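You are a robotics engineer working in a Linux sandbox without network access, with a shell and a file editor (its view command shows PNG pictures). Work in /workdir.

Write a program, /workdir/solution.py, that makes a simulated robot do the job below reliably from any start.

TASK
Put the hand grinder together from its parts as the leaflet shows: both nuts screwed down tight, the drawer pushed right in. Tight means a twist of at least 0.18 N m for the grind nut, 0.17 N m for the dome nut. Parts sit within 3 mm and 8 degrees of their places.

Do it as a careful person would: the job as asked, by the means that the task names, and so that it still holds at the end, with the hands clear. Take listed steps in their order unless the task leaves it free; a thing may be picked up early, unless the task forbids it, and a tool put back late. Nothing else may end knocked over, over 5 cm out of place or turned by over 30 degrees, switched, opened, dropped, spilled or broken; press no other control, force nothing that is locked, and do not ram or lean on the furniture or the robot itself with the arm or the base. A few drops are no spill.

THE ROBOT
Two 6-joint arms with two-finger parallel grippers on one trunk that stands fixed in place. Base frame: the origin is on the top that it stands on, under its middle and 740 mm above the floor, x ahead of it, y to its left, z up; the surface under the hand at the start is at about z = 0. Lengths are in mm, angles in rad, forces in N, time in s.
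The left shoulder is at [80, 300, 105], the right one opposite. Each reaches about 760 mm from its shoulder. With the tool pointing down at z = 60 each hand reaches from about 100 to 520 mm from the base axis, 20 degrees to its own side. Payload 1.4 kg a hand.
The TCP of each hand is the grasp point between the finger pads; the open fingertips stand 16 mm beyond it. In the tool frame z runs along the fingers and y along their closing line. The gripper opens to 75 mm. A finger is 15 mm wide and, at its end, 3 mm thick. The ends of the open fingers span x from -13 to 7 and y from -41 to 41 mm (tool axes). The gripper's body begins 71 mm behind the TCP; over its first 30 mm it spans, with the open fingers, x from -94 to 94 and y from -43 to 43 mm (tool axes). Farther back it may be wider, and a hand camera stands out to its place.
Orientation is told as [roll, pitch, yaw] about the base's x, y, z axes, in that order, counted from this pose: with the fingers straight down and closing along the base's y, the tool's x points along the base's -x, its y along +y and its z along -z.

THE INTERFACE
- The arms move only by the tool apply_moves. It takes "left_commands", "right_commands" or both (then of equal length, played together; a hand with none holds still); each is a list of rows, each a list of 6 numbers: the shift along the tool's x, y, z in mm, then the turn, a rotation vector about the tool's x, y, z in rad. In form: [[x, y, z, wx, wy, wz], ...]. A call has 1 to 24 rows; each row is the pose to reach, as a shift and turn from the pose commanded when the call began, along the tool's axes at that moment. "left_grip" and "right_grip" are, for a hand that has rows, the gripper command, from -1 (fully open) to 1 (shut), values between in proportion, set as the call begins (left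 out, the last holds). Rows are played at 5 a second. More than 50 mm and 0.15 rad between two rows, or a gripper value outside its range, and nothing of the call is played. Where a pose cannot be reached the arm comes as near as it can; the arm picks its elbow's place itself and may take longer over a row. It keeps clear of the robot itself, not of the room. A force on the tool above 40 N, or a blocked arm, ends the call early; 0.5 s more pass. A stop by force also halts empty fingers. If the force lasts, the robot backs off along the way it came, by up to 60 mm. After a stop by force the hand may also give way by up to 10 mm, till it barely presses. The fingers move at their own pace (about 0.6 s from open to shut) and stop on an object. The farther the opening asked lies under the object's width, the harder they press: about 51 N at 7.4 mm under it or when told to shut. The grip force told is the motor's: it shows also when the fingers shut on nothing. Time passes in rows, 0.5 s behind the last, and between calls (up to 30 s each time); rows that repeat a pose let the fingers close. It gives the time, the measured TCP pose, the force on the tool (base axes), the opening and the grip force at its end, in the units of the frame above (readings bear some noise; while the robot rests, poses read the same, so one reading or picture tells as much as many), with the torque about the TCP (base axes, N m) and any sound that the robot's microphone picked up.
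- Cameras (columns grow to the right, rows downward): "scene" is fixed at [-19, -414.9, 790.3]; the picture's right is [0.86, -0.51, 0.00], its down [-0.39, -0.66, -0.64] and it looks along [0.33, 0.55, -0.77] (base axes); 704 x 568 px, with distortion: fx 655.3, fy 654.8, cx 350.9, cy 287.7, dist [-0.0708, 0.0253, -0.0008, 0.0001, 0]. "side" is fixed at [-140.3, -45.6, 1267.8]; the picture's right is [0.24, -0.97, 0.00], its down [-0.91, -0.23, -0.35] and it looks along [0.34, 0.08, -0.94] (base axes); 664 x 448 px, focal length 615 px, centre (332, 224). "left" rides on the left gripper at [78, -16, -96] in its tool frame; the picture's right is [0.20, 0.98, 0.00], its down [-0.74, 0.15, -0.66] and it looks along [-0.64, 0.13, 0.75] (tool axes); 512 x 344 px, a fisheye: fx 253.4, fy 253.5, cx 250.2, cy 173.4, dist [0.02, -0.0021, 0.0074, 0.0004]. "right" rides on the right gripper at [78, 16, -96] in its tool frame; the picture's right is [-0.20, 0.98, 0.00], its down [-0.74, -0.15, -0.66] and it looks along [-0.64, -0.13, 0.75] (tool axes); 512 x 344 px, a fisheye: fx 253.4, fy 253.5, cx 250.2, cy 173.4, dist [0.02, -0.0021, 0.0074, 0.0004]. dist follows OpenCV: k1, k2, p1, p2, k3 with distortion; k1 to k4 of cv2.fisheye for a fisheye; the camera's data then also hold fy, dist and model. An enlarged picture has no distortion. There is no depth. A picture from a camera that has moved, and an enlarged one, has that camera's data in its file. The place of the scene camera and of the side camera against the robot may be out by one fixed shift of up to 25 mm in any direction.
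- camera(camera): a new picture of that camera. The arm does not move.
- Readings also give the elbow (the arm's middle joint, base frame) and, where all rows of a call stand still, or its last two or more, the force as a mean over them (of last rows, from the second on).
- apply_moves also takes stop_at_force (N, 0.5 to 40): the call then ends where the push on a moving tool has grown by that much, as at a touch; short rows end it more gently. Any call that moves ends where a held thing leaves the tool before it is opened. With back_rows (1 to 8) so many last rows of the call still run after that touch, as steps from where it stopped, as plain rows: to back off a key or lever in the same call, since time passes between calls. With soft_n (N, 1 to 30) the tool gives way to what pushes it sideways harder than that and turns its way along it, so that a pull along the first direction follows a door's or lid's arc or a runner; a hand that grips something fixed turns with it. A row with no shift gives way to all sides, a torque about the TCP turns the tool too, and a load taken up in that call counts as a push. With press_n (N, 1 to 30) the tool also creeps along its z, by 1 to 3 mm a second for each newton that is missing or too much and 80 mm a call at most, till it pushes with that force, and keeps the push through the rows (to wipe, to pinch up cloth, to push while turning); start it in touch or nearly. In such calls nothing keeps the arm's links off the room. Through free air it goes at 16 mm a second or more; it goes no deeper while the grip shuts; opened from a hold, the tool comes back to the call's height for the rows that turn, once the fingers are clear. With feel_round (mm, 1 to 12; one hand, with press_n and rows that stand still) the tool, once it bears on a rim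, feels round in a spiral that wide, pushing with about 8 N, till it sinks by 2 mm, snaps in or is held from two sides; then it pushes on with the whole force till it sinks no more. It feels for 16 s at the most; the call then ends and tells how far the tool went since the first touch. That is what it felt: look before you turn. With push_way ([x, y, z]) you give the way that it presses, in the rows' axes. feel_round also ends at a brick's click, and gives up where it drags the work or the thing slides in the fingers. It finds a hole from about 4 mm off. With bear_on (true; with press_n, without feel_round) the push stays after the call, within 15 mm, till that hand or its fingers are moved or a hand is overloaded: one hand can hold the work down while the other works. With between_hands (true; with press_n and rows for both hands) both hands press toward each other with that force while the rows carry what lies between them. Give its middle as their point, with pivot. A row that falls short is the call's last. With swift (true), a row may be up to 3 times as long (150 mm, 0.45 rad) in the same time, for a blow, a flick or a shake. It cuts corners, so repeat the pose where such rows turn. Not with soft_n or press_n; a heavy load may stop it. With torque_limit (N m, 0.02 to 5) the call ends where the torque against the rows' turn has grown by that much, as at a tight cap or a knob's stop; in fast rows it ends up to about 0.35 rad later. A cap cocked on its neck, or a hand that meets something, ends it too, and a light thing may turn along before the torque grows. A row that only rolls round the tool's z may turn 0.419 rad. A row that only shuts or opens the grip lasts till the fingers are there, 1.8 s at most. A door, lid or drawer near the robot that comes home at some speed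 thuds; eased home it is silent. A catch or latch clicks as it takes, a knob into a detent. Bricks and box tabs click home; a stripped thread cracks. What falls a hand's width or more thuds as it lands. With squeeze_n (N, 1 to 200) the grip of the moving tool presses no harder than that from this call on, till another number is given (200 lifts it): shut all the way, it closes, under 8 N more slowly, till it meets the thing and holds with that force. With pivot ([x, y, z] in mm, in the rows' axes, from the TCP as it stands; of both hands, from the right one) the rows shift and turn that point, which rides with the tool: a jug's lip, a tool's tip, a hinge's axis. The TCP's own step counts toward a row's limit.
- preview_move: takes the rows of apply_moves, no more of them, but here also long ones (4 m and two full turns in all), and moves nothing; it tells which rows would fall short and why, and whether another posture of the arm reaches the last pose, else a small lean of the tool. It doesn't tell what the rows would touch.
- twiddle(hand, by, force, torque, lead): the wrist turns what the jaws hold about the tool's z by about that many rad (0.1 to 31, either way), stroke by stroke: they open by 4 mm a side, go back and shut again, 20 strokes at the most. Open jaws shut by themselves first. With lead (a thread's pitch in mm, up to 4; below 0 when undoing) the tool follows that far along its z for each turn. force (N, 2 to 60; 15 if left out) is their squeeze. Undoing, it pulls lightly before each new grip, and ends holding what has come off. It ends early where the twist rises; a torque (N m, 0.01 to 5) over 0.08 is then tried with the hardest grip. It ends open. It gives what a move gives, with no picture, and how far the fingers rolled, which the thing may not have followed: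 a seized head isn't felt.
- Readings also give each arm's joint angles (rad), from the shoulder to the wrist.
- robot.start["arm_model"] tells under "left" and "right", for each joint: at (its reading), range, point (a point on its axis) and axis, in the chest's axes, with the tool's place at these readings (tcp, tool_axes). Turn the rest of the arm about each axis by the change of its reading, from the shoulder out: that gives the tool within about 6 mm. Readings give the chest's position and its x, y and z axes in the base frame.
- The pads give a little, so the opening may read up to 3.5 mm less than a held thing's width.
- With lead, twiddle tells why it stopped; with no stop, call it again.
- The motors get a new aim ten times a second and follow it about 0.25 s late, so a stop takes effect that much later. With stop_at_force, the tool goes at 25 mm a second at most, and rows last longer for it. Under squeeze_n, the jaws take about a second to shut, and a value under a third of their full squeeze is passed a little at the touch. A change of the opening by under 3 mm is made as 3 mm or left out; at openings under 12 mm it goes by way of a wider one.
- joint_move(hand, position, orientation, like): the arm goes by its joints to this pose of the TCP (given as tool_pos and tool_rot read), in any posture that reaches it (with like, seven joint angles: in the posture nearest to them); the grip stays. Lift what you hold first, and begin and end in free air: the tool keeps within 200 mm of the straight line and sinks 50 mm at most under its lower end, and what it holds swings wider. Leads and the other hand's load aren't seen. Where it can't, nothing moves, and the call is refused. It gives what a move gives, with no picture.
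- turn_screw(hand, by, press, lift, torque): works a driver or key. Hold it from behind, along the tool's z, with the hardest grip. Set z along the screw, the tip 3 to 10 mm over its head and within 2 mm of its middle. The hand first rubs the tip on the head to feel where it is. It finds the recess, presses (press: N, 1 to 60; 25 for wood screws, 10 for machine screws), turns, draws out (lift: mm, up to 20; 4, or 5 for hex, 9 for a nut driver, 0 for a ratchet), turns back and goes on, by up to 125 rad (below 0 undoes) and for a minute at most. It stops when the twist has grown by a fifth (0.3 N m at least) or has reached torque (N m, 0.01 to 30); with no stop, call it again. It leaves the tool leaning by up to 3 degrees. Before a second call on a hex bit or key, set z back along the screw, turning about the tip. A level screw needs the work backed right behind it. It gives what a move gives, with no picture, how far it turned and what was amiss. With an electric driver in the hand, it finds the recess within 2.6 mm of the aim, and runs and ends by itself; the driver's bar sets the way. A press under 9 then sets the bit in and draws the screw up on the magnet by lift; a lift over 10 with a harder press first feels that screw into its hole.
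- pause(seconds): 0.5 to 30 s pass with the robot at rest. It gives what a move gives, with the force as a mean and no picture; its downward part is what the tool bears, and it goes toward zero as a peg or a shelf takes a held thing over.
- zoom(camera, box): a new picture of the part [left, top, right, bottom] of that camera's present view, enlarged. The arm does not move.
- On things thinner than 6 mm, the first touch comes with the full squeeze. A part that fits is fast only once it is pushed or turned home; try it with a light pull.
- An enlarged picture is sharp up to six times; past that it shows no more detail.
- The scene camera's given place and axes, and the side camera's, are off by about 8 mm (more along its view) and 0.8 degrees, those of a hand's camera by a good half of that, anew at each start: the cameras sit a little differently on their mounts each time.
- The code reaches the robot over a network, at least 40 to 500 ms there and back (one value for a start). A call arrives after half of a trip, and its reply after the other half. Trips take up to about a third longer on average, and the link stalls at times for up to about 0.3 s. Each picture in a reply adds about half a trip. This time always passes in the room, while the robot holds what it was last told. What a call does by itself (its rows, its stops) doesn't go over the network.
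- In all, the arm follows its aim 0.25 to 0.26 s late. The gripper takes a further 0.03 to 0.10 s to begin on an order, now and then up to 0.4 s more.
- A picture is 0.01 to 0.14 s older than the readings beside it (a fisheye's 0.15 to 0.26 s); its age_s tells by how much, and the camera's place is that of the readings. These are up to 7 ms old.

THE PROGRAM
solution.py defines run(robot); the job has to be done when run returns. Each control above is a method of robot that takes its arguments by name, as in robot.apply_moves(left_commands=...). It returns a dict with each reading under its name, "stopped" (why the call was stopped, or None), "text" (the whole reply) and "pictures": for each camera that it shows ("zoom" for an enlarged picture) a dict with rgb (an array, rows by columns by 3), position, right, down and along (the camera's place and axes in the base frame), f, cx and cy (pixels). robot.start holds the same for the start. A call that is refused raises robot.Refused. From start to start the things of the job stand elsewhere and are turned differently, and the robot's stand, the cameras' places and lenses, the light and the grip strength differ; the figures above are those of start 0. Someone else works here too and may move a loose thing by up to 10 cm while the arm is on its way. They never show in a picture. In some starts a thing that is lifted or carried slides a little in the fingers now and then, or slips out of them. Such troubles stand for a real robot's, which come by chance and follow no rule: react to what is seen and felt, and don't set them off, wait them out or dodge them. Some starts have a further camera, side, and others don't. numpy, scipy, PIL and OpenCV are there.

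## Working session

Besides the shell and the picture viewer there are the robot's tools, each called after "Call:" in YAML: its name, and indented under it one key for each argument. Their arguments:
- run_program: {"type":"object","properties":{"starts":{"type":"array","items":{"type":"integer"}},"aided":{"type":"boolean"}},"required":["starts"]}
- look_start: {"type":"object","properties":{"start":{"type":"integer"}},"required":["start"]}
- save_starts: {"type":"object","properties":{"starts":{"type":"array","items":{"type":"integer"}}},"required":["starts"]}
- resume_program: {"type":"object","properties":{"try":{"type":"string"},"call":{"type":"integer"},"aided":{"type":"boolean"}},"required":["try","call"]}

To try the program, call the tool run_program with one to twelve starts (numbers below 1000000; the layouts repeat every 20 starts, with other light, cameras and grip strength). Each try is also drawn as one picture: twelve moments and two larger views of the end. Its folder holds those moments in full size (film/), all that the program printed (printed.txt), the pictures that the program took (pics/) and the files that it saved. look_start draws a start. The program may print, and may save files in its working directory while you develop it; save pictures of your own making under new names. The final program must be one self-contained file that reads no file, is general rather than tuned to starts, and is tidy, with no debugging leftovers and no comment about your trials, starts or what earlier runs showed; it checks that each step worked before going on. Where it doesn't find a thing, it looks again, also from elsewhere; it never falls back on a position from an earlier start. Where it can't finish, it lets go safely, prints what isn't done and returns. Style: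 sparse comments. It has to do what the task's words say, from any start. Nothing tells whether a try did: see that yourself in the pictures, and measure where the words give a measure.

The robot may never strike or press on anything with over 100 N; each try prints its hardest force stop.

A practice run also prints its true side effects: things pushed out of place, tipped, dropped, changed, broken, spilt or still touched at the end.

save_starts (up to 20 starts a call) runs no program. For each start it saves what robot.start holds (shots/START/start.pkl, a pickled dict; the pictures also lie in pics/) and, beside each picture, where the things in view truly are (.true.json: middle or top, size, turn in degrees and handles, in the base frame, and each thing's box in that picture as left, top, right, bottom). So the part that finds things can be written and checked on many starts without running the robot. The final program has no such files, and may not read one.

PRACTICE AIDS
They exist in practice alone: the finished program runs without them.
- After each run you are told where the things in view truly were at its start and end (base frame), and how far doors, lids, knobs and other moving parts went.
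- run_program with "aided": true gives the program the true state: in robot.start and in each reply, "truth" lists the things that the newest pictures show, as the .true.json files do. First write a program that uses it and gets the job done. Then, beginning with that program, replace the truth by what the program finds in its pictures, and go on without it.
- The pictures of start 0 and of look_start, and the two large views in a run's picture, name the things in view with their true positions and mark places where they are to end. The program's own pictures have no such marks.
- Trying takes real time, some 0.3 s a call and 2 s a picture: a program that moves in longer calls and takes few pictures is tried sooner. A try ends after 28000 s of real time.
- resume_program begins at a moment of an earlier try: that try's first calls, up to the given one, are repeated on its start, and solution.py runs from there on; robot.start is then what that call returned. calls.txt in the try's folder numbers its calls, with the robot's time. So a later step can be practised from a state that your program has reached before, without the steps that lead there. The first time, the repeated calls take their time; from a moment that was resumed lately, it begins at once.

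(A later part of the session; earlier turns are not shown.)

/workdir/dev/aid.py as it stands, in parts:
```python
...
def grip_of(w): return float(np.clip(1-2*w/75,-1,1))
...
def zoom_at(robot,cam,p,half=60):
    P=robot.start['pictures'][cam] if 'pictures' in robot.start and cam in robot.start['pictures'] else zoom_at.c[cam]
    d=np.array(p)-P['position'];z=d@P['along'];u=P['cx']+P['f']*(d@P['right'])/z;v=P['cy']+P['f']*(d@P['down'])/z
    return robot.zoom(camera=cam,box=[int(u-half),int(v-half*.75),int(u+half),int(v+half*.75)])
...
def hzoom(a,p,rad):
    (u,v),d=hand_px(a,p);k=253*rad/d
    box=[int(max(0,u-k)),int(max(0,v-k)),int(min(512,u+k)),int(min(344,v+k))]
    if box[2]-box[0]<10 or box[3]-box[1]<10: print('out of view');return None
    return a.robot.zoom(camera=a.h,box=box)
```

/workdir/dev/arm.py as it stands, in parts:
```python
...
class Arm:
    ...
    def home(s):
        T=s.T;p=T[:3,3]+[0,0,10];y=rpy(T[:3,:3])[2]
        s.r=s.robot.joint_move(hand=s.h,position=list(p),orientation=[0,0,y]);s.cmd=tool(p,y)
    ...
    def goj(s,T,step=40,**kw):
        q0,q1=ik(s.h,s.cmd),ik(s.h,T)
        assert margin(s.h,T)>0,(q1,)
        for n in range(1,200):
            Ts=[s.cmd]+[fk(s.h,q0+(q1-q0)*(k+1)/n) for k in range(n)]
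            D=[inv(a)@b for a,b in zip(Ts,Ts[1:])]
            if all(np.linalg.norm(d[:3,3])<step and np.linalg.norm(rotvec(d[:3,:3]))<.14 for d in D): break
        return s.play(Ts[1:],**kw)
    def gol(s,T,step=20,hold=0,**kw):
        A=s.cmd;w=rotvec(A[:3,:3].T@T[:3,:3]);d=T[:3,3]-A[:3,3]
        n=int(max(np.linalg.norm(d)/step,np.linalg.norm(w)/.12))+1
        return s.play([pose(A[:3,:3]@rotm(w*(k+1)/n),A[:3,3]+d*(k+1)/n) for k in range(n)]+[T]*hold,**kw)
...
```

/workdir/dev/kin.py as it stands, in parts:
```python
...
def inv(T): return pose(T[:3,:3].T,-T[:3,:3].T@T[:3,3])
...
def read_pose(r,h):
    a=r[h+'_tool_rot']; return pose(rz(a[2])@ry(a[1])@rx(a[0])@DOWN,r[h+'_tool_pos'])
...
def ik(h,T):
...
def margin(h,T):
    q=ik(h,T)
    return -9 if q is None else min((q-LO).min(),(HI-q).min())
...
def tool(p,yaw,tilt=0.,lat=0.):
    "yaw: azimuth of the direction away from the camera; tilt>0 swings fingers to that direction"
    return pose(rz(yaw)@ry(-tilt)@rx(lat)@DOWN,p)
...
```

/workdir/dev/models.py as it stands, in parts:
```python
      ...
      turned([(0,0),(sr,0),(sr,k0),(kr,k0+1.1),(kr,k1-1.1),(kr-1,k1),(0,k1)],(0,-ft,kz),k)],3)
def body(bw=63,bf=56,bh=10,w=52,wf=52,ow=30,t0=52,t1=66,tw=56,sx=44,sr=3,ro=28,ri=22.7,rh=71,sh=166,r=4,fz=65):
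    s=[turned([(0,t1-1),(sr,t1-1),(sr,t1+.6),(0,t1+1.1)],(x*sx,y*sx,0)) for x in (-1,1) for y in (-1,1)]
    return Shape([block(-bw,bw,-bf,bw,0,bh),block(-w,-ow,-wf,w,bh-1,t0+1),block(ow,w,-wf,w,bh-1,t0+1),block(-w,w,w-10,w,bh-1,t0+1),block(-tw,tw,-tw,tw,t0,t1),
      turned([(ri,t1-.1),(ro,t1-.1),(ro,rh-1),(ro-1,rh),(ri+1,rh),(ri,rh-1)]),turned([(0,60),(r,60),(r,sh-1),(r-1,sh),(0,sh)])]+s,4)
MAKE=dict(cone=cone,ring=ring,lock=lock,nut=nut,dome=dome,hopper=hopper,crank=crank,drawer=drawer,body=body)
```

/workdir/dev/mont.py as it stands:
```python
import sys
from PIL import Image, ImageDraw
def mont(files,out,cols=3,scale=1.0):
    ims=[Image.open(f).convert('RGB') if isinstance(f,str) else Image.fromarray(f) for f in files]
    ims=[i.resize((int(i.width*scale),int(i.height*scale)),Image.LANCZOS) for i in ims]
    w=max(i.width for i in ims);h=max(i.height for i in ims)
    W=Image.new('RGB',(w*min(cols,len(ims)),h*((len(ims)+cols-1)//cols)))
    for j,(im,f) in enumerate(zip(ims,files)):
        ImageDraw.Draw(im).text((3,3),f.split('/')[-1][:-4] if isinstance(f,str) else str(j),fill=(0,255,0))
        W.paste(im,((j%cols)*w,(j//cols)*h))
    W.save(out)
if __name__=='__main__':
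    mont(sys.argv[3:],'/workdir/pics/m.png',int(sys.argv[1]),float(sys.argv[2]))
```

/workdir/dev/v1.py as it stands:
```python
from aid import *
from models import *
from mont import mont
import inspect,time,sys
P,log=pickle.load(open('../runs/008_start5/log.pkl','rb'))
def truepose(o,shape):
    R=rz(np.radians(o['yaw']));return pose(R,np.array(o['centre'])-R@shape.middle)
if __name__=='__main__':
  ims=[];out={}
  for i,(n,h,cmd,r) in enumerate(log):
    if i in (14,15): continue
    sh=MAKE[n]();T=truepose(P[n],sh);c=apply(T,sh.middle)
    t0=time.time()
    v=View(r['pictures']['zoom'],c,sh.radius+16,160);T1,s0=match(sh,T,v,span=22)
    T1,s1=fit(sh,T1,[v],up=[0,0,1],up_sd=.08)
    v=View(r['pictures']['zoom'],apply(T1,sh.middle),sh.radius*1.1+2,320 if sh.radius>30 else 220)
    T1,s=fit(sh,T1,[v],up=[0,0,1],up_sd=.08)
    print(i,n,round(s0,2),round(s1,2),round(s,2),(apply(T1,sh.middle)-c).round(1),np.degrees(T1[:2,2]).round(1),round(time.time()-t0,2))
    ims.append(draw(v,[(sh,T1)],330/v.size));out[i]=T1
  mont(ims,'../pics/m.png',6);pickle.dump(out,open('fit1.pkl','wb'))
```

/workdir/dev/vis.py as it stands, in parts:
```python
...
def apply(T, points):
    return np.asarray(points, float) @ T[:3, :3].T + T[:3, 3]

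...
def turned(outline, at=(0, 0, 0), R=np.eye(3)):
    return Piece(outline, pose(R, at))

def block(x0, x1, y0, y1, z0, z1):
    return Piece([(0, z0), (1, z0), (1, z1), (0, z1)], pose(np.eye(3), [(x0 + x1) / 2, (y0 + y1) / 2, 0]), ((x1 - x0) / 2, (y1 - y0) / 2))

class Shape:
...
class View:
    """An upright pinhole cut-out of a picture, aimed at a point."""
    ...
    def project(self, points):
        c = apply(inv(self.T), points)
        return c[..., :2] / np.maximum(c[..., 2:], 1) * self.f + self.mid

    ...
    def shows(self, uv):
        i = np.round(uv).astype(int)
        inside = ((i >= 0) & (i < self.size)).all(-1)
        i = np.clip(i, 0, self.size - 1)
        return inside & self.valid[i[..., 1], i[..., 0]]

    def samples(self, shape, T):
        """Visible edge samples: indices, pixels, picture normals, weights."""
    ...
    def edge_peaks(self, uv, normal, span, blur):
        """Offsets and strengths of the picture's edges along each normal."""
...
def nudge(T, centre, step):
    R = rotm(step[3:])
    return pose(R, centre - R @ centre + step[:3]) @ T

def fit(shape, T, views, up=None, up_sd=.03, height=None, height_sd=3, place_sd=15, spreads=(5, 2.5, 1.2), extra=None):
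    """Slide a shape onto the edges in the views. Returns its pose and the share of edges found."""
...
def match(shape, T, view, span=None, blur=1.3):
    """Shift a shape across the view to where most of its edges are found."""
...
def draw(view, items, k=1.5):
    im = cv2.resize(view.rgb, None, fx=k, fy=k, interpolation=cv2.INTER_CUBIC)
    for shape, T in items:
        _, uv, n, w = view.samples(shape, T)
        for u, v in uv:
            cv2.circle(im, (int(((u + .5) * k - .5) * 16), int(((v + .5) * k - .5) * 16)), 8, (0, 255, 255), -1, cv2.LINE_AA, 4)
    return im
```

View /workdir/pics/m.png

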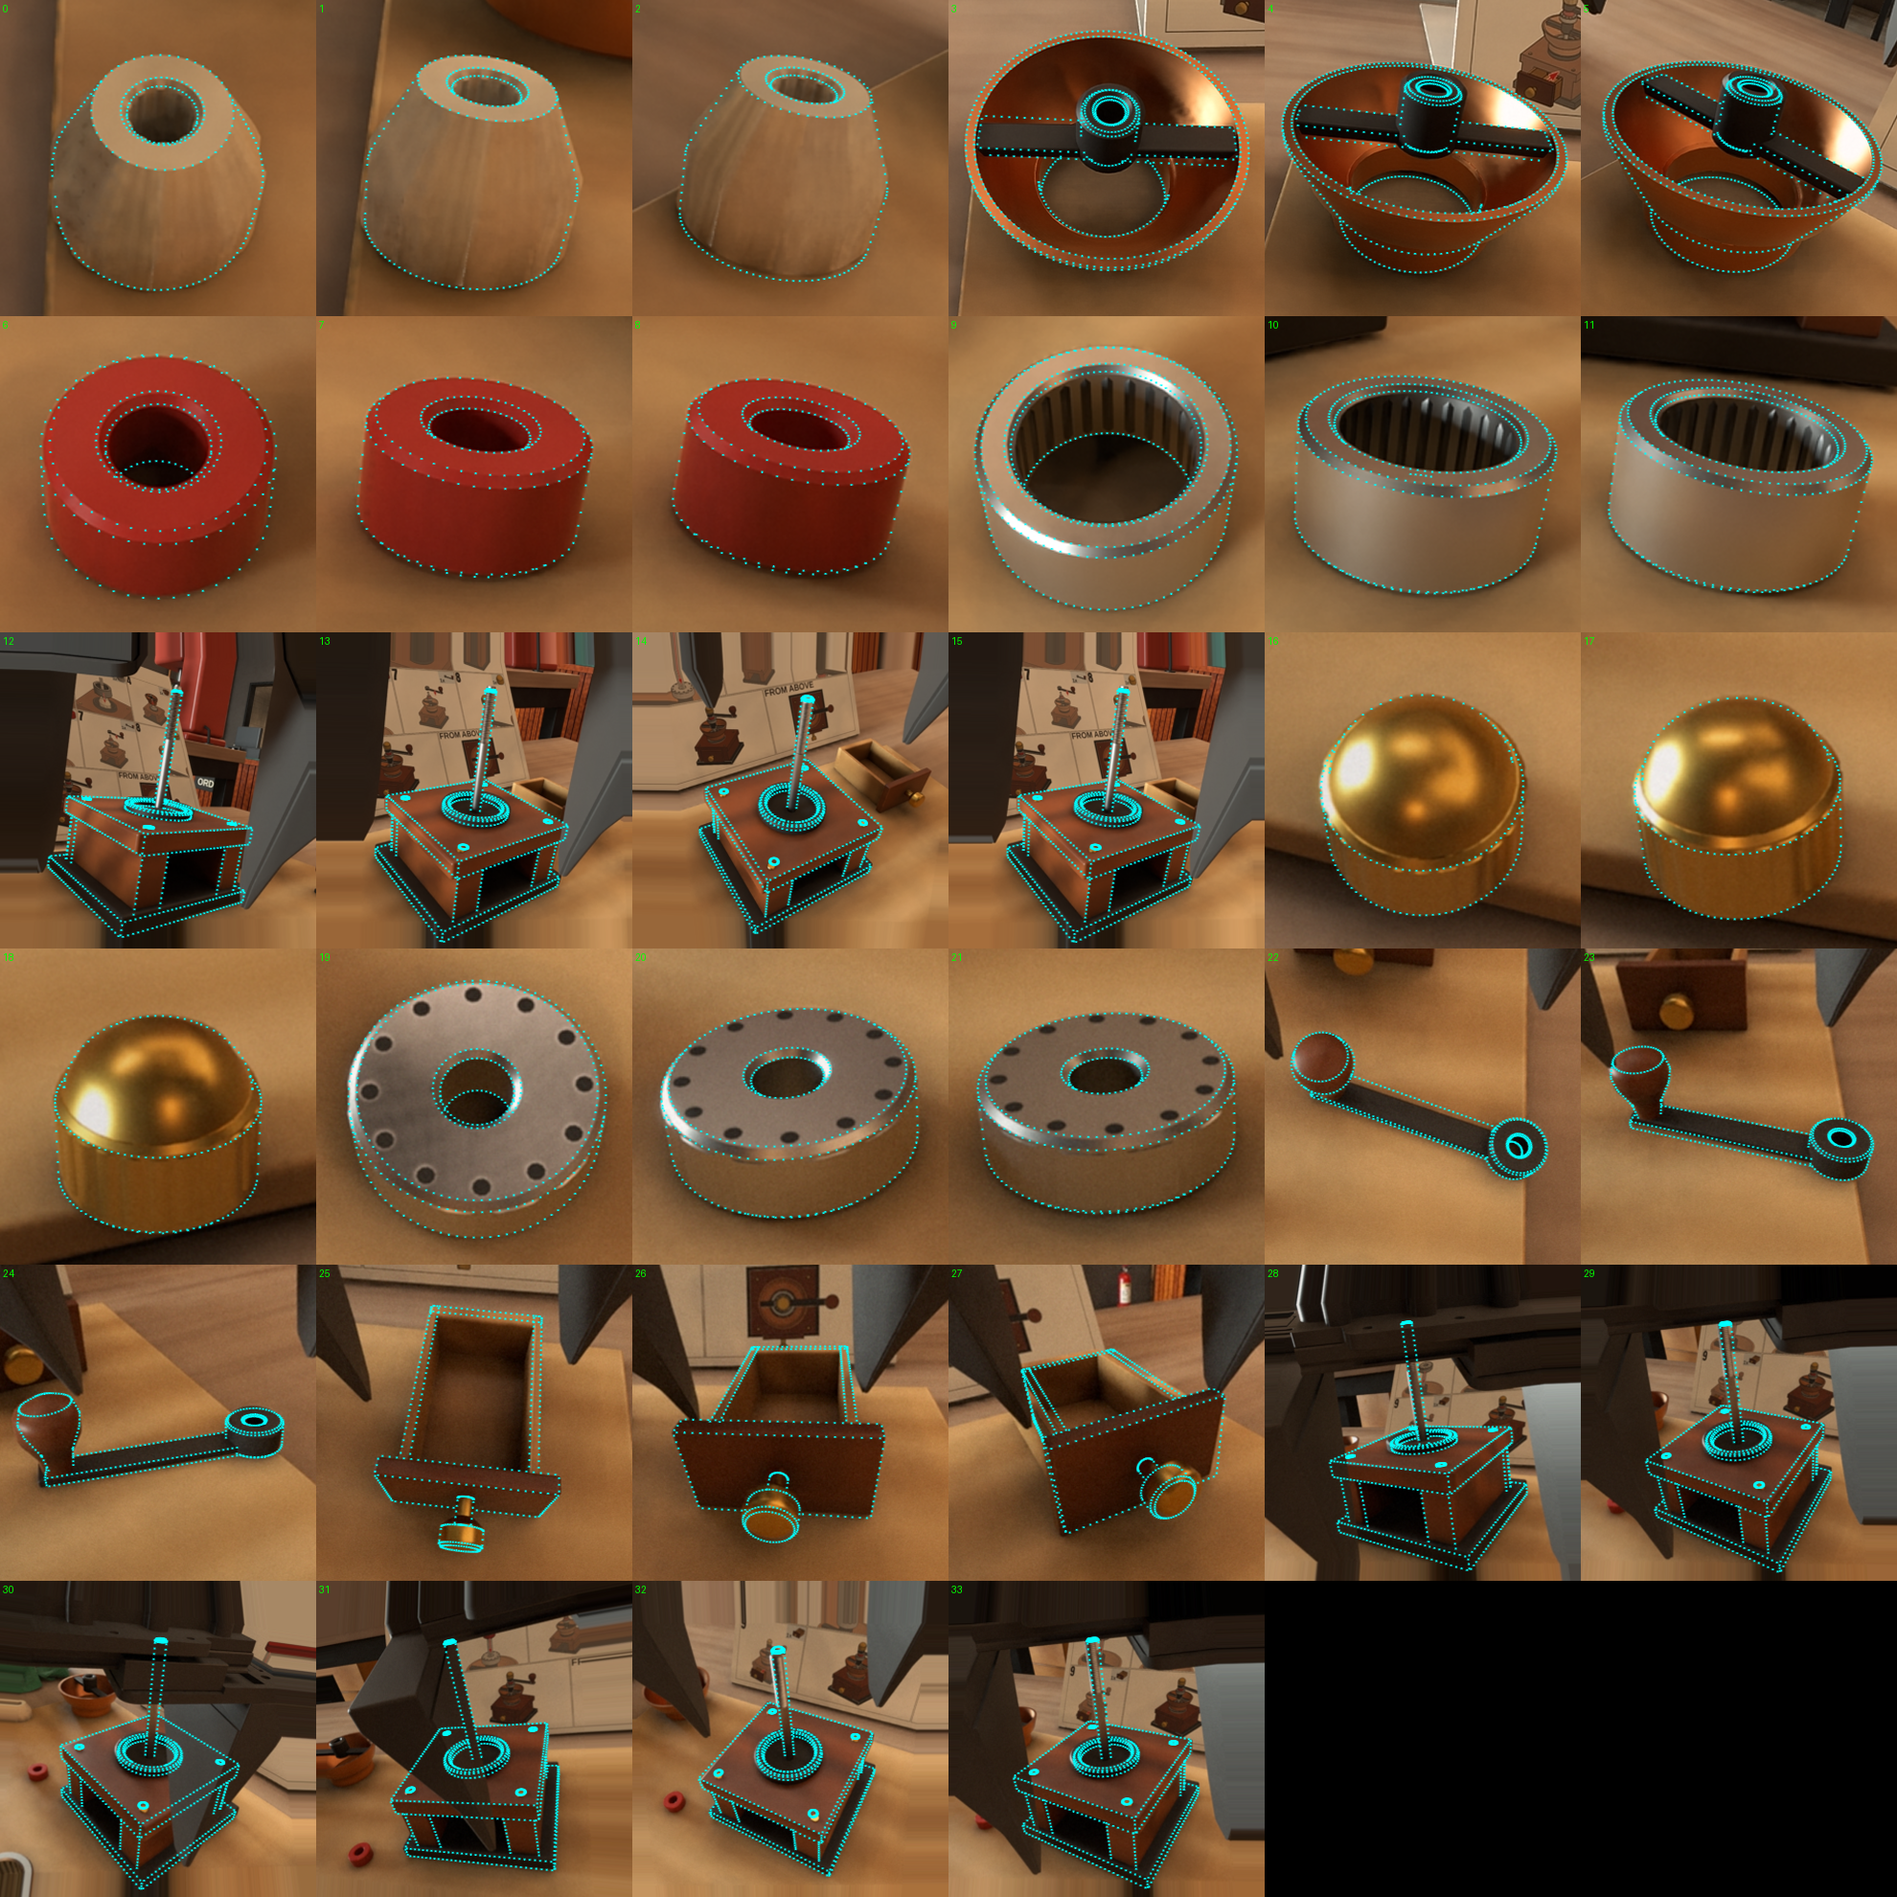

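```bash
cd /workdir/dev; cat > dims.py <<'EOF'
from v1 import *
import vis
def fitdims(make,obs,fixed=(),sd=1.5,iters=(5,4,3,2.5,2,1.5,1.2,1.2),start={}):
    sig=inspect.signature(make).parameters;names=[k for k in sig if k not in fixed]
    x0=np.array([start.get(k,sig[k].default) for k in names],float);x=x0.copy();Ts=[o[1] for o in obs]
    mk=lambda x:make(**dict(zip(names,x)))
    for spread in iters:
        sh=mk(x);D=[]
        for j in range(len(x)):
            for eps in (1e-3,-1e-3,1e-4):
                y=x.copy();y[j]+=eps;s2=mk(y)
                if len(s2.point)==len(sh.point): D.append((s2.point-sh.point)/eps);break
            else: D.append(0*sh.point)
        D=np.array(D);n=len(x);rows=[]
        for k,(v,_) in enumerate(obs):
            idx,uv,nr,w=v.samples(sh,Ts[k]);ok=v.shows(uv)
            rows.append((idx[ok],uv[ok],nr[ok],w[ok],*v.edge_peaks(uv[ok],nr[ok],int(2.5*spread)+2,1.1)))
        xs=x.copy()
        for sigma in np.geomspace(spread,max(.7,spread/2),5):
            N=n+6*len(obs);H=np.zeros((N,N));g=np.zeros(N);H[:n,:n]=np.eye(n)/sd**2;g[:n]=(x0-x)/sd**2;sc=[]
            for k,(v,_) in enumerate(obs):
                idx,uv,nr,w,off,st=rows[k];T=Ts[k];cen=apply(T,sh.middle)
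                p=apply(T,sh.point[idx]+np.tensordot(x-xs,D[:,idx],1));c=apply(inv(v.T),p)
                gap=off-((v.project(p)-uv)*nr).sum(1)[:,None];share=st*np.exp(-gap**2/2/sigma**2);mass=share.sum(1)+.15
                mv=np.c_[nr,-(nr*c[:,:2]).sum(1)/c[:,2]]*(v.f/c[:,2:])@v.T[:3,:3].T
                J=np.zeros((len(p),N));J[:,:n]=np.einsum('jik,ik->ij',D[:,idx]@T[:3,:3].T,mv);J[:,n+6*k:n+6*k+6]=np.c_[mv,np.cross(p-cen,mv)]
                ww=w/mass/sigma**2*.3;H+=J.T@(J*(ww*share.sum(1))[:,None]);g+=J.T@(ww*(share*gap).sum(1))
                H[n+6*k:n+6*k+6,n+6*k:n+6*k+6]+=np.diag([.01]*3+[4]*3)
                sc.append(w@(st*np.exp(-gap**2/2)).max(1)/w.sum())
            d=np.linalg.solve(H,g)*1.3;x=x+d[:n]
            Ts=[nudge(T,apply(T,sh.middle),d[n+6*k:n+6*k+6]) for k,T in enumerate(Ts)]
    e=np.sqrt(np.diag(np.linalg.inv(H)))
    print(make.__name__,','.join(f'{k}={a:.2f}'+('?' if s>.4 else '') for k,a,s in zip(names,x,e)),np.round(sc,2))
    return mk(x),Ts
if __name__=='__main__':
    F=pickle.load(open('fit1.pkl','rb'));ims=[]
    fixed=dict(cone=['h'],ring=['ro'],lock=['ro'],nut=['h'],dome=['h','e'],hopper=['h'],crank=['h','kx'],drawer=['fw'],body=['bw'])
    for n in sys.argv[1:] or MAKE:
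        sh=MAKE[n]();obs=[]
        for i,T in F.items():
            if log[i][0]==n and i not in (32,30): obs.append((View(log[i][3]['pictures']['zoom'],apply(T,sh.middle),sh.radius*1.1+2,560 if sh.radius>30 else 300),T))
        sh,Ts=fitdims(MAKE[n],obs,fixed[n])
        print('   ',[np.degrees(T[:2,2]).round(1) for T in Ts])
        if sh.radius>30: ims+=[draw(v,[(sh,T)],1) for (v,_),T in zip(obs,Ts)][:3]
    mont(ims,'../pics/m.png',3)
EOF
python3 dims.py
```

```text
cone ri=4.27,c=1.01,r0=14.84,r1=15.03,z1=10.19,r2=9.27 [0.71 0.82 0.74]
    [array([ 2.9, -2.4]), array([ 3.3, -2.6]), array([ 3.5, -3.5])]
ring ri=15.21,h=20.01,ci=1.23,co=1.22 [0.83 0.86 0.86]
    [array([ 1. , -3.5]), array([ 0.8, -3.4]), array([ 0.5, -4. ])]
lock ri=4.33,h=9.93,ci=0.80,co=0.81 [0.82 0.83 0.82]
    [array([ 2.2, -3.2]), array([ 2.1, -3.4]), array([ 1.9, -4.1])]
nut ri=4.27,ro=15.04,ci=0.85,co=0.85 [0.64 0.77 0.75]
    [array([-0.3,  0.8]), array([0.3, 0.3]), array([-0.4,  0.6])]
dome ro=12.10,z1=12.30,rd=11.46,z2=11.70 [0.71 0.65 0.69]
    [array([-2.1, -0.5]), array([0.4, 0.5]), array([-0.7,  0.8])]
hopper r0=28.32,z0=12.06,r1=32.13,z1=15.51,ro=43.62,zr=37.86,zt=37.99,ri=40.52,rb=23.70,zb=15.47,bw=4.83,b0=32.45,b1=36.65,hr=9.98,h0=30.63,hi=5.31 [0.79 0.77 0.73]
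    [array([ 3.5, -2.4]), array([ 3.4, -2.5]), array([ 3.6, -3.2])]
crank hr=11.41,hh=11.83,hi=4.07,aw=5.81,a0=0.57,a1=3.34,ax=91.49,r0=5.00,r1=6.83,z1=12.03?,r2=11.56,z2=21.73?,r3=11.89,z3=28.54?,r4=10.82,z4=32.09 [0.73 0.79 0.79]
    [array([0.2, 2.6]), array([0. , 1.2]), array([-0.4,  1.1])]
drawer w=29.36,l=89.82?,h=32.18,t=3.35,ft=7.54,fh=39.81,kz=21.17,kr=8.70,k0=11.86,k1=20.99,sr=3.97,fl=3.72? [0.66 0.67 0.31]
    [array([0.3, 1.6]), array([0.1, 0.9]), array([0.9, 4.8])]
body bf=55.82,bh=10.28,w=52.12,wf=52.01,ow=30.19,t0=50.59,t1=62.83,tw=54.09,sx=43.27,sr=2.43,ro=29.16,ri=22.63,rh=69.44,sh=164.00,r=3.80,fz=65.00? [0.5  0.68 0.7  0.68 0.62 0.44 0.64 0.64]
    [array([ 1. , -3.1]), array([ 2.1, -3.5]), array([ 1.8, -3.4]), array([ 2. , -3.6]), array([-0.3,  0.8]), array([-0.5,  0. ]), array([-0.2,  0.2]), array([-0.4,  1. ])]
```

View /workdir/pics/m.png

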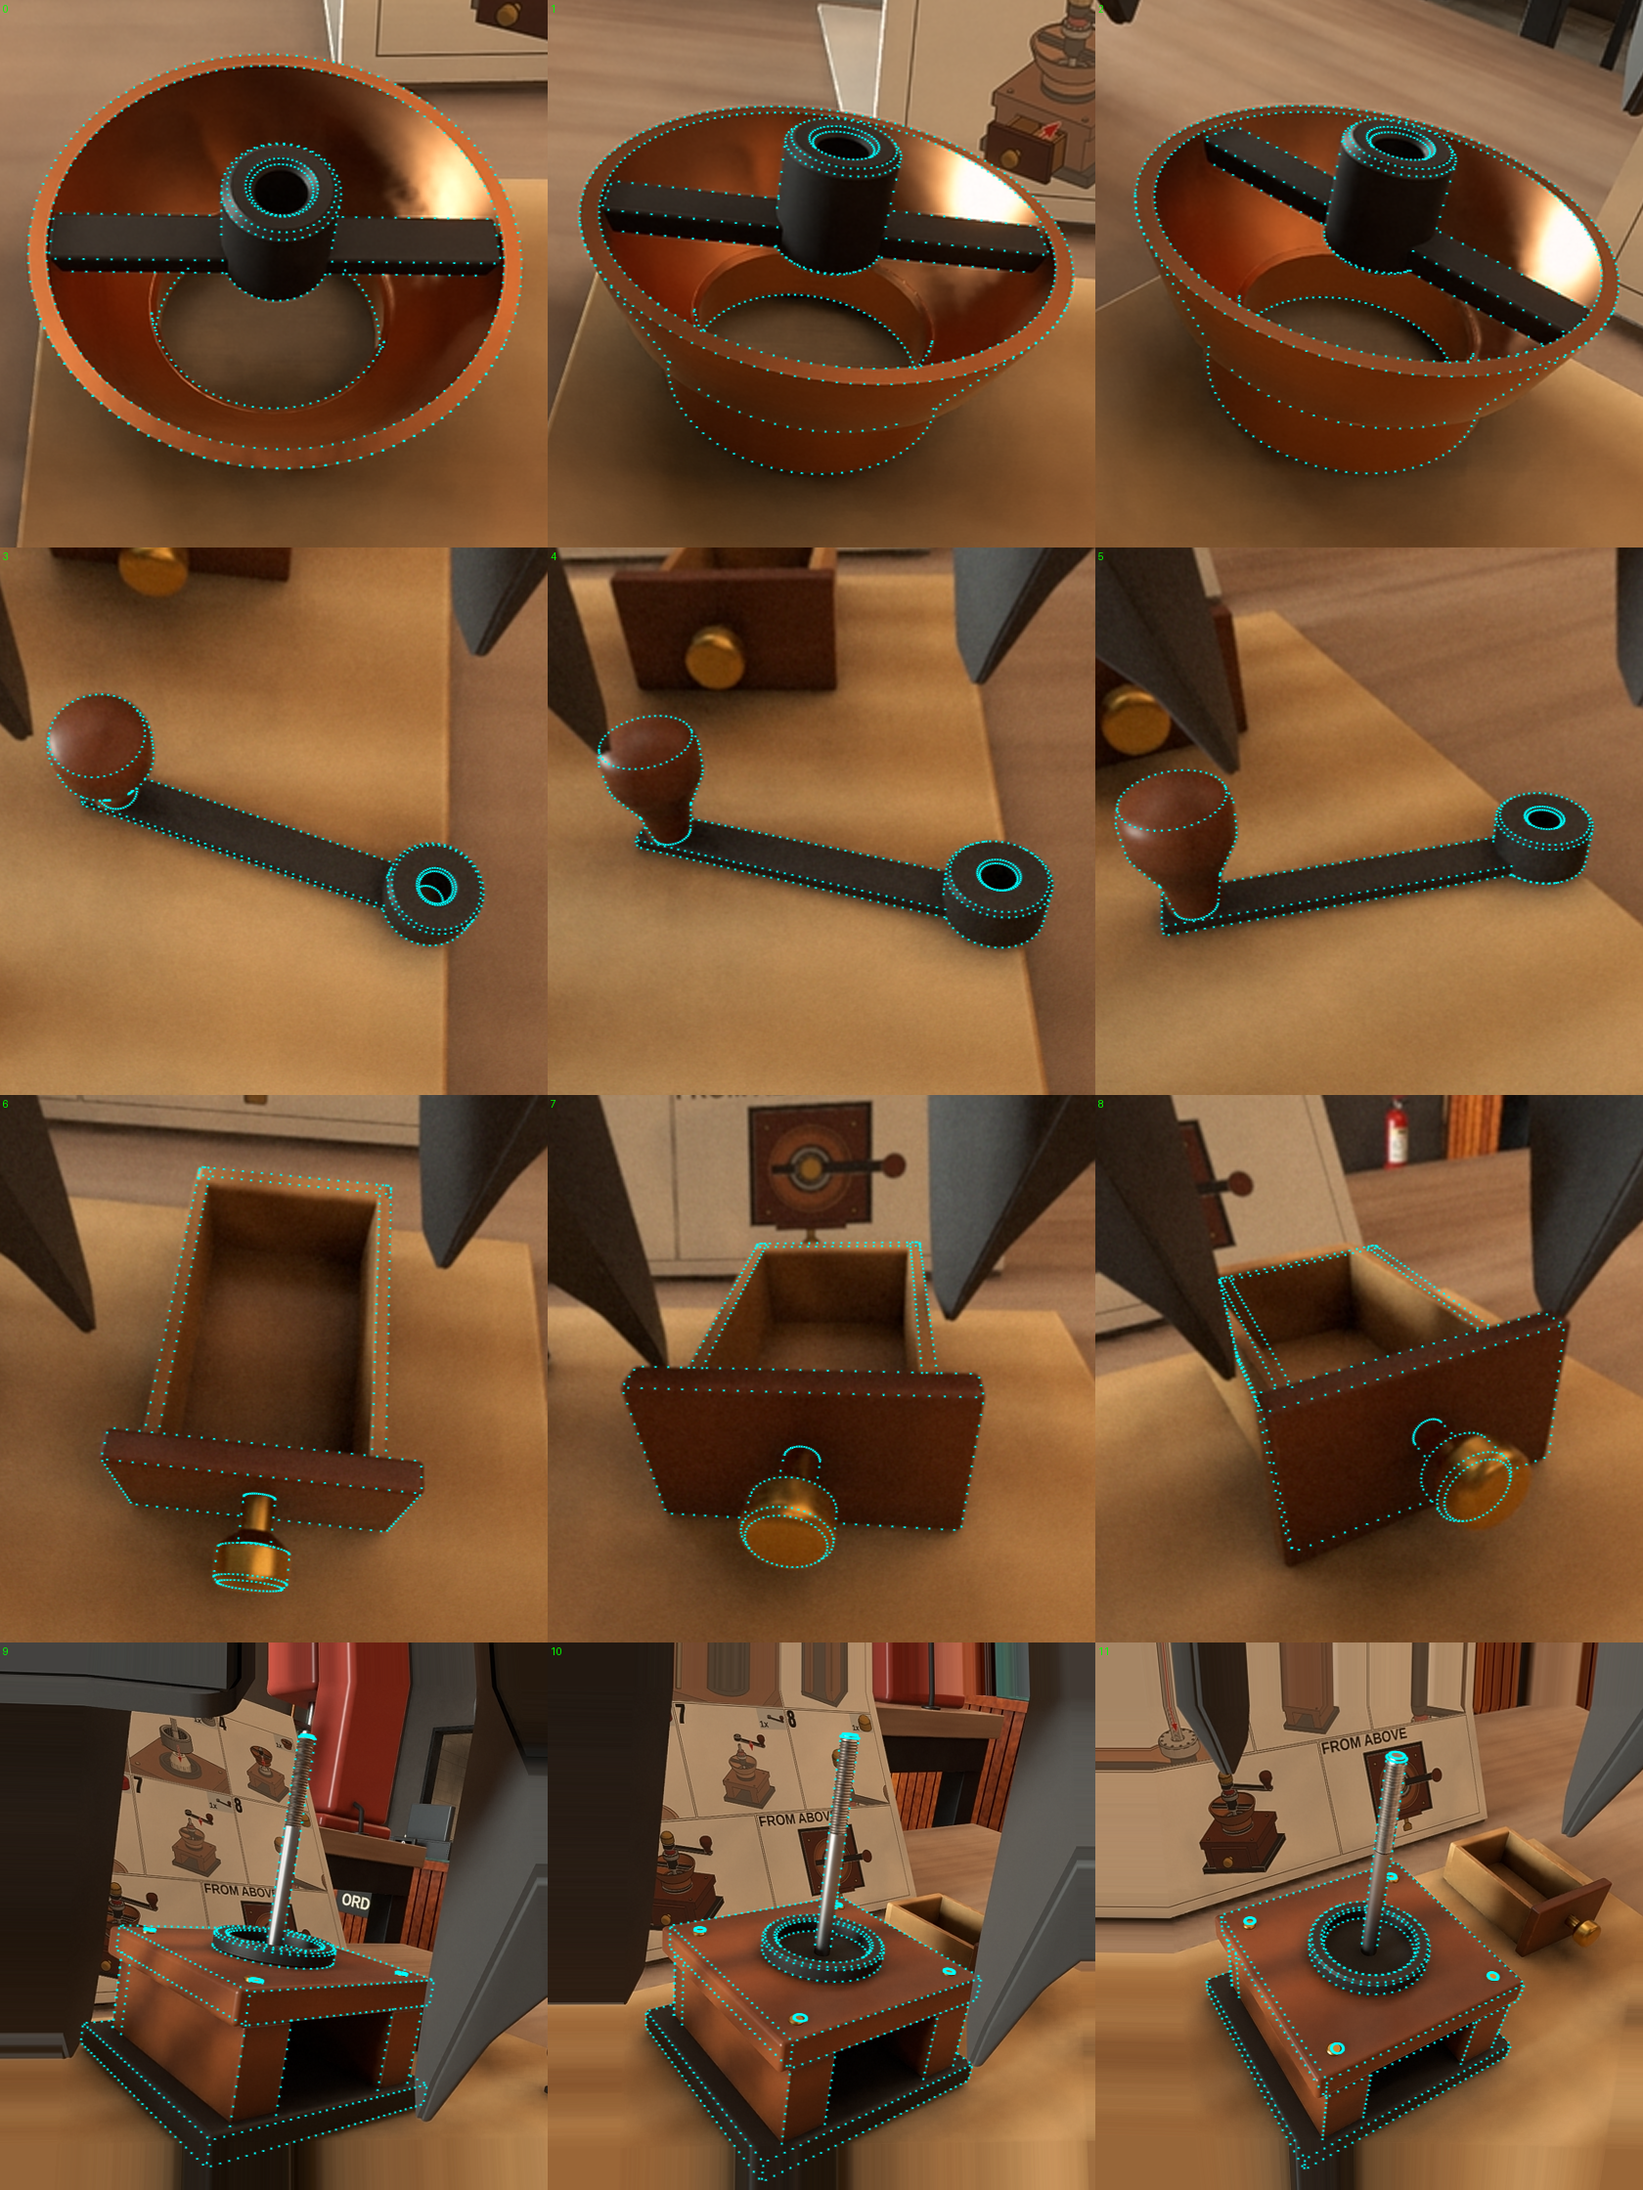

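```bash
cd /workdir/dev; cat > dims2.py <<'EOF'
from dims import *
F=pickle.load(open('fit1.pkl','rb'));ims=[]
n='body'
sh=MAKE[n]();obs=[]
for i,T in F.items():
    if log[i][0]==n and i not in (32,30): obs.append((View(log[i][3]['pictures']['zoom'],apply(T,sh.middle),sh.radius*1.0,700),T))
for st in (dict(tw=55,sx=45,w=50,wf=50,t1=64,t0=52,rh=70,ro=29,ow=30),dict(tw=56,sx=46,w=52,wf=50,t1=66,t0=52,rh=71,ro=30,ow=30),):
    sh,Ts=fitdims(MAKE[n],obs,['sh'],start=st,sd=2,iters=(10,8,6,5,4,3,2.5,2,1.5,1.2,1.2))
    ims+=[draw(v,[(sh,T)],1) for (v,_),T in zip(obs,Ts)][1:3]
mont(ims,'../pics/m.png',2)
n='drawer'
sh=MAKE[n]();obs=[]
for i,T in F.items():
    if log[i][0]==n: obs.append((View(log[i][3]['pictures']['zoom'],apply(T,sh.middle),sh.radius*1.1,500),T))
sh,Ts=fitdims(MAKE[n],obs,['fw'],start=dict(w=29,l=88,h=34,fh=41),sd=2,iters=(14,12,10,8,6,5,4,3,2.5,2,1.5,1.2,1.2))
EOF
python3 dims2.py
```

```text
body bw=62.93,bf=58.23,bh=9.92,w=51.51,wf=54.96,ow=30.04,t0=48.96,t1=61.28,tw=56.15,sx=44.89,sr=2.98,ro=27.39,ri=25.52,rh=69.56,r=1.75,fz=65.00? [0.57 0.55 0.52 0.55 0.46 0.38 0.52 0.46]
body bw=63.99,bf=58.99,bh=10.17,w=52.51,wf=55.55,ow=30.57,t0=49.97,t1=62.76,tw=57.03,sx=45.61,sr=3.25,ro=30.37,ri=23.22,rh=70.18,r=1.54,fz=65.00? [0.52 0.55 0.5  0.54 0.45 0.36 0.49 0.46]
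drawer w=26.18,l=89.51?,h=30.62,t=-0.08,ft=8.18,fh=38.44,kz=19.11,kr=8.85,k0=11.38,k1=20.31,sr=4.15,fl=1.00 [0.55 0.58 0.45]
```

View /workdir/pics/m.png

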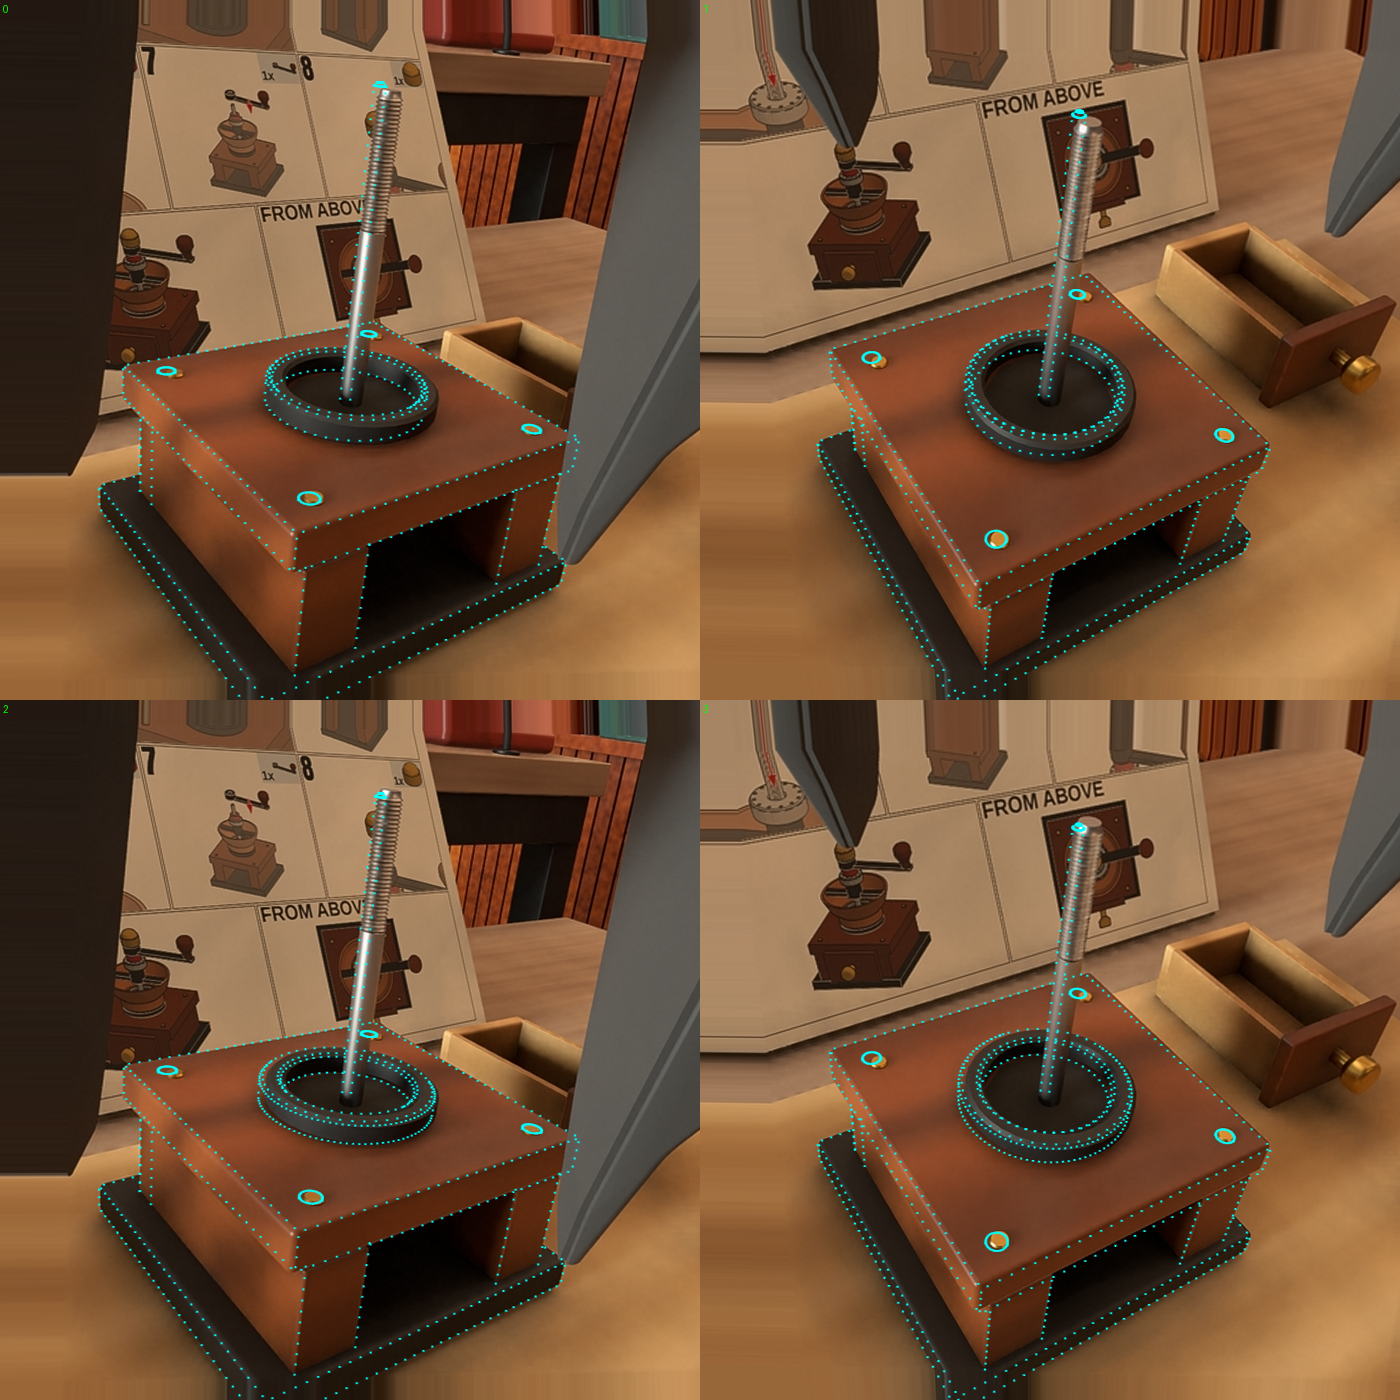

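```bash
cd /workdir/dev; python3 - <<'EOF'
s=open('models.py').read()
a=s.index('def body');b=s.index('MAKE=')
s=s[:a]+'''def body(bw=63,bb=63,bf=56,bh=10,w=52,wb=52,wf=52,ow=30,t0=50,t1=62.5,tw=56,tb=56,tf=52,sx=45,sb=45,sf=42,sr=3,ro=29,ri=22.7,rh=69.5,sh=166,r=3.9):
    s=[turned([(0,t1-1),(sr,t1-1),(sr,t1+.6),(0,t1+1.1)],(x*sx,y,0)) for x in (-1,1) for y in (-sf,sb)]
    return Shape([block(-bw,bw,-bf,bb,0,bh),block(-w,-ow,-wf,wb,bh-.1,t0+.1),block(ow,w,-wf,wb,bh-.1,t0+.1),block(-w,w,wb-10,wb,bh-.1,t0+.1),block(-tw,tw,-tf,tb,t0,t1),
      turned([(ri,t1-.1),(ro,t1-.1),(ro,rh-1.2),(ro-1.2,rh),(ri+1.2,rh),(ri,rh-1.2)]),turned([(0,60),(r,60),(r,sh-1),(r-1,sh),(0,sh)])]+s,4)
'''+s[b:]
open('models.py','w').write(s)
EOF
cat > dims2.py <<'EOF'
from dims import *
F=pickle.load(open('fit1.pkl','rb'));ims=[]
n='body'
sh=MAKE[n]();obs=[]
for i,T in F.items():
    if log[i][0]==n and i not in (32,30):
        v=View(log[i][3]['pictures']['zoom'],apply(T,sh.middle),sh.radius*1.0,300);T,_=fit(sh,T,[v])
        obs.append((View(log[i][3]['pictures']['zoom'],apply(T,sh.middle),sh.radius*1.0,700),T))
sh,Ts=fitdims(MAKE[n],obs,['sh','r'],sd=2,iters=(5,4,4,3,3,2.5,2.5,2,2,1.5,1.2,1.2))
print([np.degrees(T[:2,2]).round(1) for T in Ts])
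ims+=[draw(v,[(sh,T)],1) for (v,_),T in zip(obs,Ts)][2:7:4]
mont(ims,'../pics/m.png',2)
n='drawer'
sh=MAKE[n]();obs=[]
for i,T in F.items():
    if log[i][0]==n and i!=29: obs.append((View(log[i][3]['pictures']['zoom'],apply(T,sh.middle),sh.radius*1.1,500),T))
for i in (16,13,17,15):
    T=truepose(P[n],sh);T[:3,3]+=[5,10,-10];z=log[i][3]['pictures']['zoom']
    v=View(z,apply(T,sh.middle),90,200);T,_=match(sh,T,v,20);T,s=fit(sh,T,[v],up=[0.03,-.06,1]);print(s)
    if i==16: obs.append((View(z,apply(T,sh.middle),sh.radius*1.1,300),T))
sh,Ts=fitdims(MAKE[n],obs,['fw','fl'],start=dict(w=29,l=88,h=34,fh=41),sd=2,iters=(4,3,3,2.5,2,1.5,1.2,1.2))
EOF
python3 dims2.py
```

```text
body bw=64.13,bb=62.39,bf=57.34,bh=11.06,w=52.93,wb=52.49,wf=53.05,ow=30.88,t0=48.00,t1=61.60,tw=57.74,tb=57.13,tf=52.90,sx=44.82,sb=43.19,sf=42.92,sr=3.08,ro=29.52,ri=22.90,rh=69.96 [0.59 0.68 0.76 0.68 0.62 0.43 0.66 0.62]
[array([ 2.1, -3.7]), array([ 1.9, -3.6]), array([ 1.7, -3.6]), array([ 1.9, -3.6]), array([-0.5,  0.9]), array([-0.3,  0. ]), array([-0.6,  0.8]), array([-0.5,  0.8])]
0.5280335370131864
0.25326819185625243
0.25024647941889894
0.3925269179440345
drawer w=29.13,l=88.38,h=32.85,t=3.47,ft=7.16,fh=40.34,kz=21.50,kr=8.66,k0=11.82,k1=21.01,sr=3.95 [0.65 0.67 0.67]
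```

View /workdir/pics/m.png

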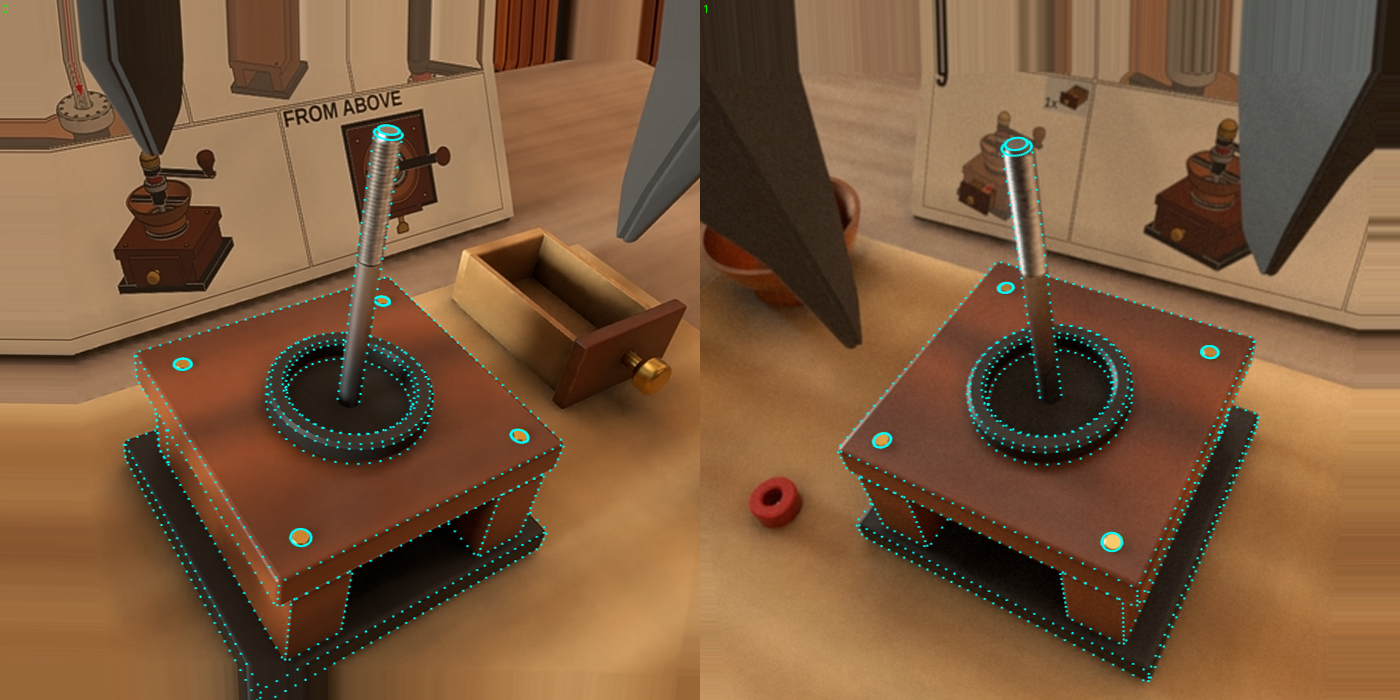

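```bash
cd /workdir/dev; sed -i 's/def body(bw=63,bb=63,bf=56,bh=10,w=52,wb=52,wf=52,ow=30,t0=50,t1=62.5,tw=56,tb=56,tf=52,sx=45,sb=45,sf=42,sr=3,ro=29,ri=22.7,rh=69.5,/def body(b0=3,bw=63,bb=63,bf=56,bh=14,w=52,wb=52,wf=52,ow=30.3,t0=50,t1=63.5,tw=56.7,tb=56.7,tf=52,sx=44,sb=42.3,sf=42.3,sr=3,ro=29,ri=22.5,rh=71.7,/; s/block(-bw,bw,-bf,bb,0,bh)/block(-bw,bw,-bf,bb,b0,bh)/' models.py; sed -i "s/\['sh','r'\]/['sh','r','bw']/" dims2.py; python3 dims2.py | head -2
cat > /workdir/solution.py <<'EOF'
import sys; sys.path.insert(0,'/workdir/dev')
from aid import *
def run(robot):
    log=[]
    L=Arm(robot,'left');R=Arm(robot,'right')
    for a in (L,R):
        a.home()
    for a in (L,R):
        for w in (75,50,25,0):
            a.gol(a.cmd,hold=5,grip=grip_of(w));a.r=robot.pause(seconds=.5)
            log.append(('own',a.h,w,robot.zoom(camera=a.h,box=[60,60,450,344])))
            log.append(('tip',a.h,w,robot.zoom(camera=a.h,box=[160,90,350,230])))
        a.gol(a.cmd,hold=5,grip=-1)
    R.goj(tool([300,-260,200],.6,.6));R.goj(tool([290,-170,230],1.35,.8))
    for yaw,t,p in ((0,.5,[300,150,200]),(-1.5,.6,[300,100,200]),(1.4,.5,[330,130,130]),(-1.57,1.5,[330,30,260]),(.3,1.2,[380,120,200])):
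        T=tool(p,yaw,t)
        if margin('left',T)<0.02: print('no',yaw,t,ik('left',T));continue
        L.goj(T);R.r=robot.pause(seconds=.5);c=(read_pose(R.r,'left')@[0,0,-90,1])[:3]
        log.append(('other','right',0,hzoom(R,c,150)))
        log.append(('other','side',0,zoom_at(robot,'side',c,110)))
    pickle.dump(log,open('log.pkl','wb'))
EOF
```

```text
body b0=3.19,bb=61.28,bf=56.33,bh=13.97,w=51.97,wb=51.54,wf=52.09,ow=30.33,t0=50.23,t1=63.54,tw=56.70,tb=56.16,tf=51.95,sx=44.03,sb=42.30,sf=42.16,sr=3.05,ro=29.00,ri=22.49,rh=71.78 [0.59 0.69 0.76 0.69 0.63 0.43 0.65 0.63]
[array([ 2.1, -3.7]), array([ 2. , -3.6]), array([ 1.8, -3.5]), array([ 1.9, -3.6]), array([-0.5,  0.8]), array([-0.3,  0.1]), array([-0.5,  0.8]), array([-0.5,  0.8])]
```

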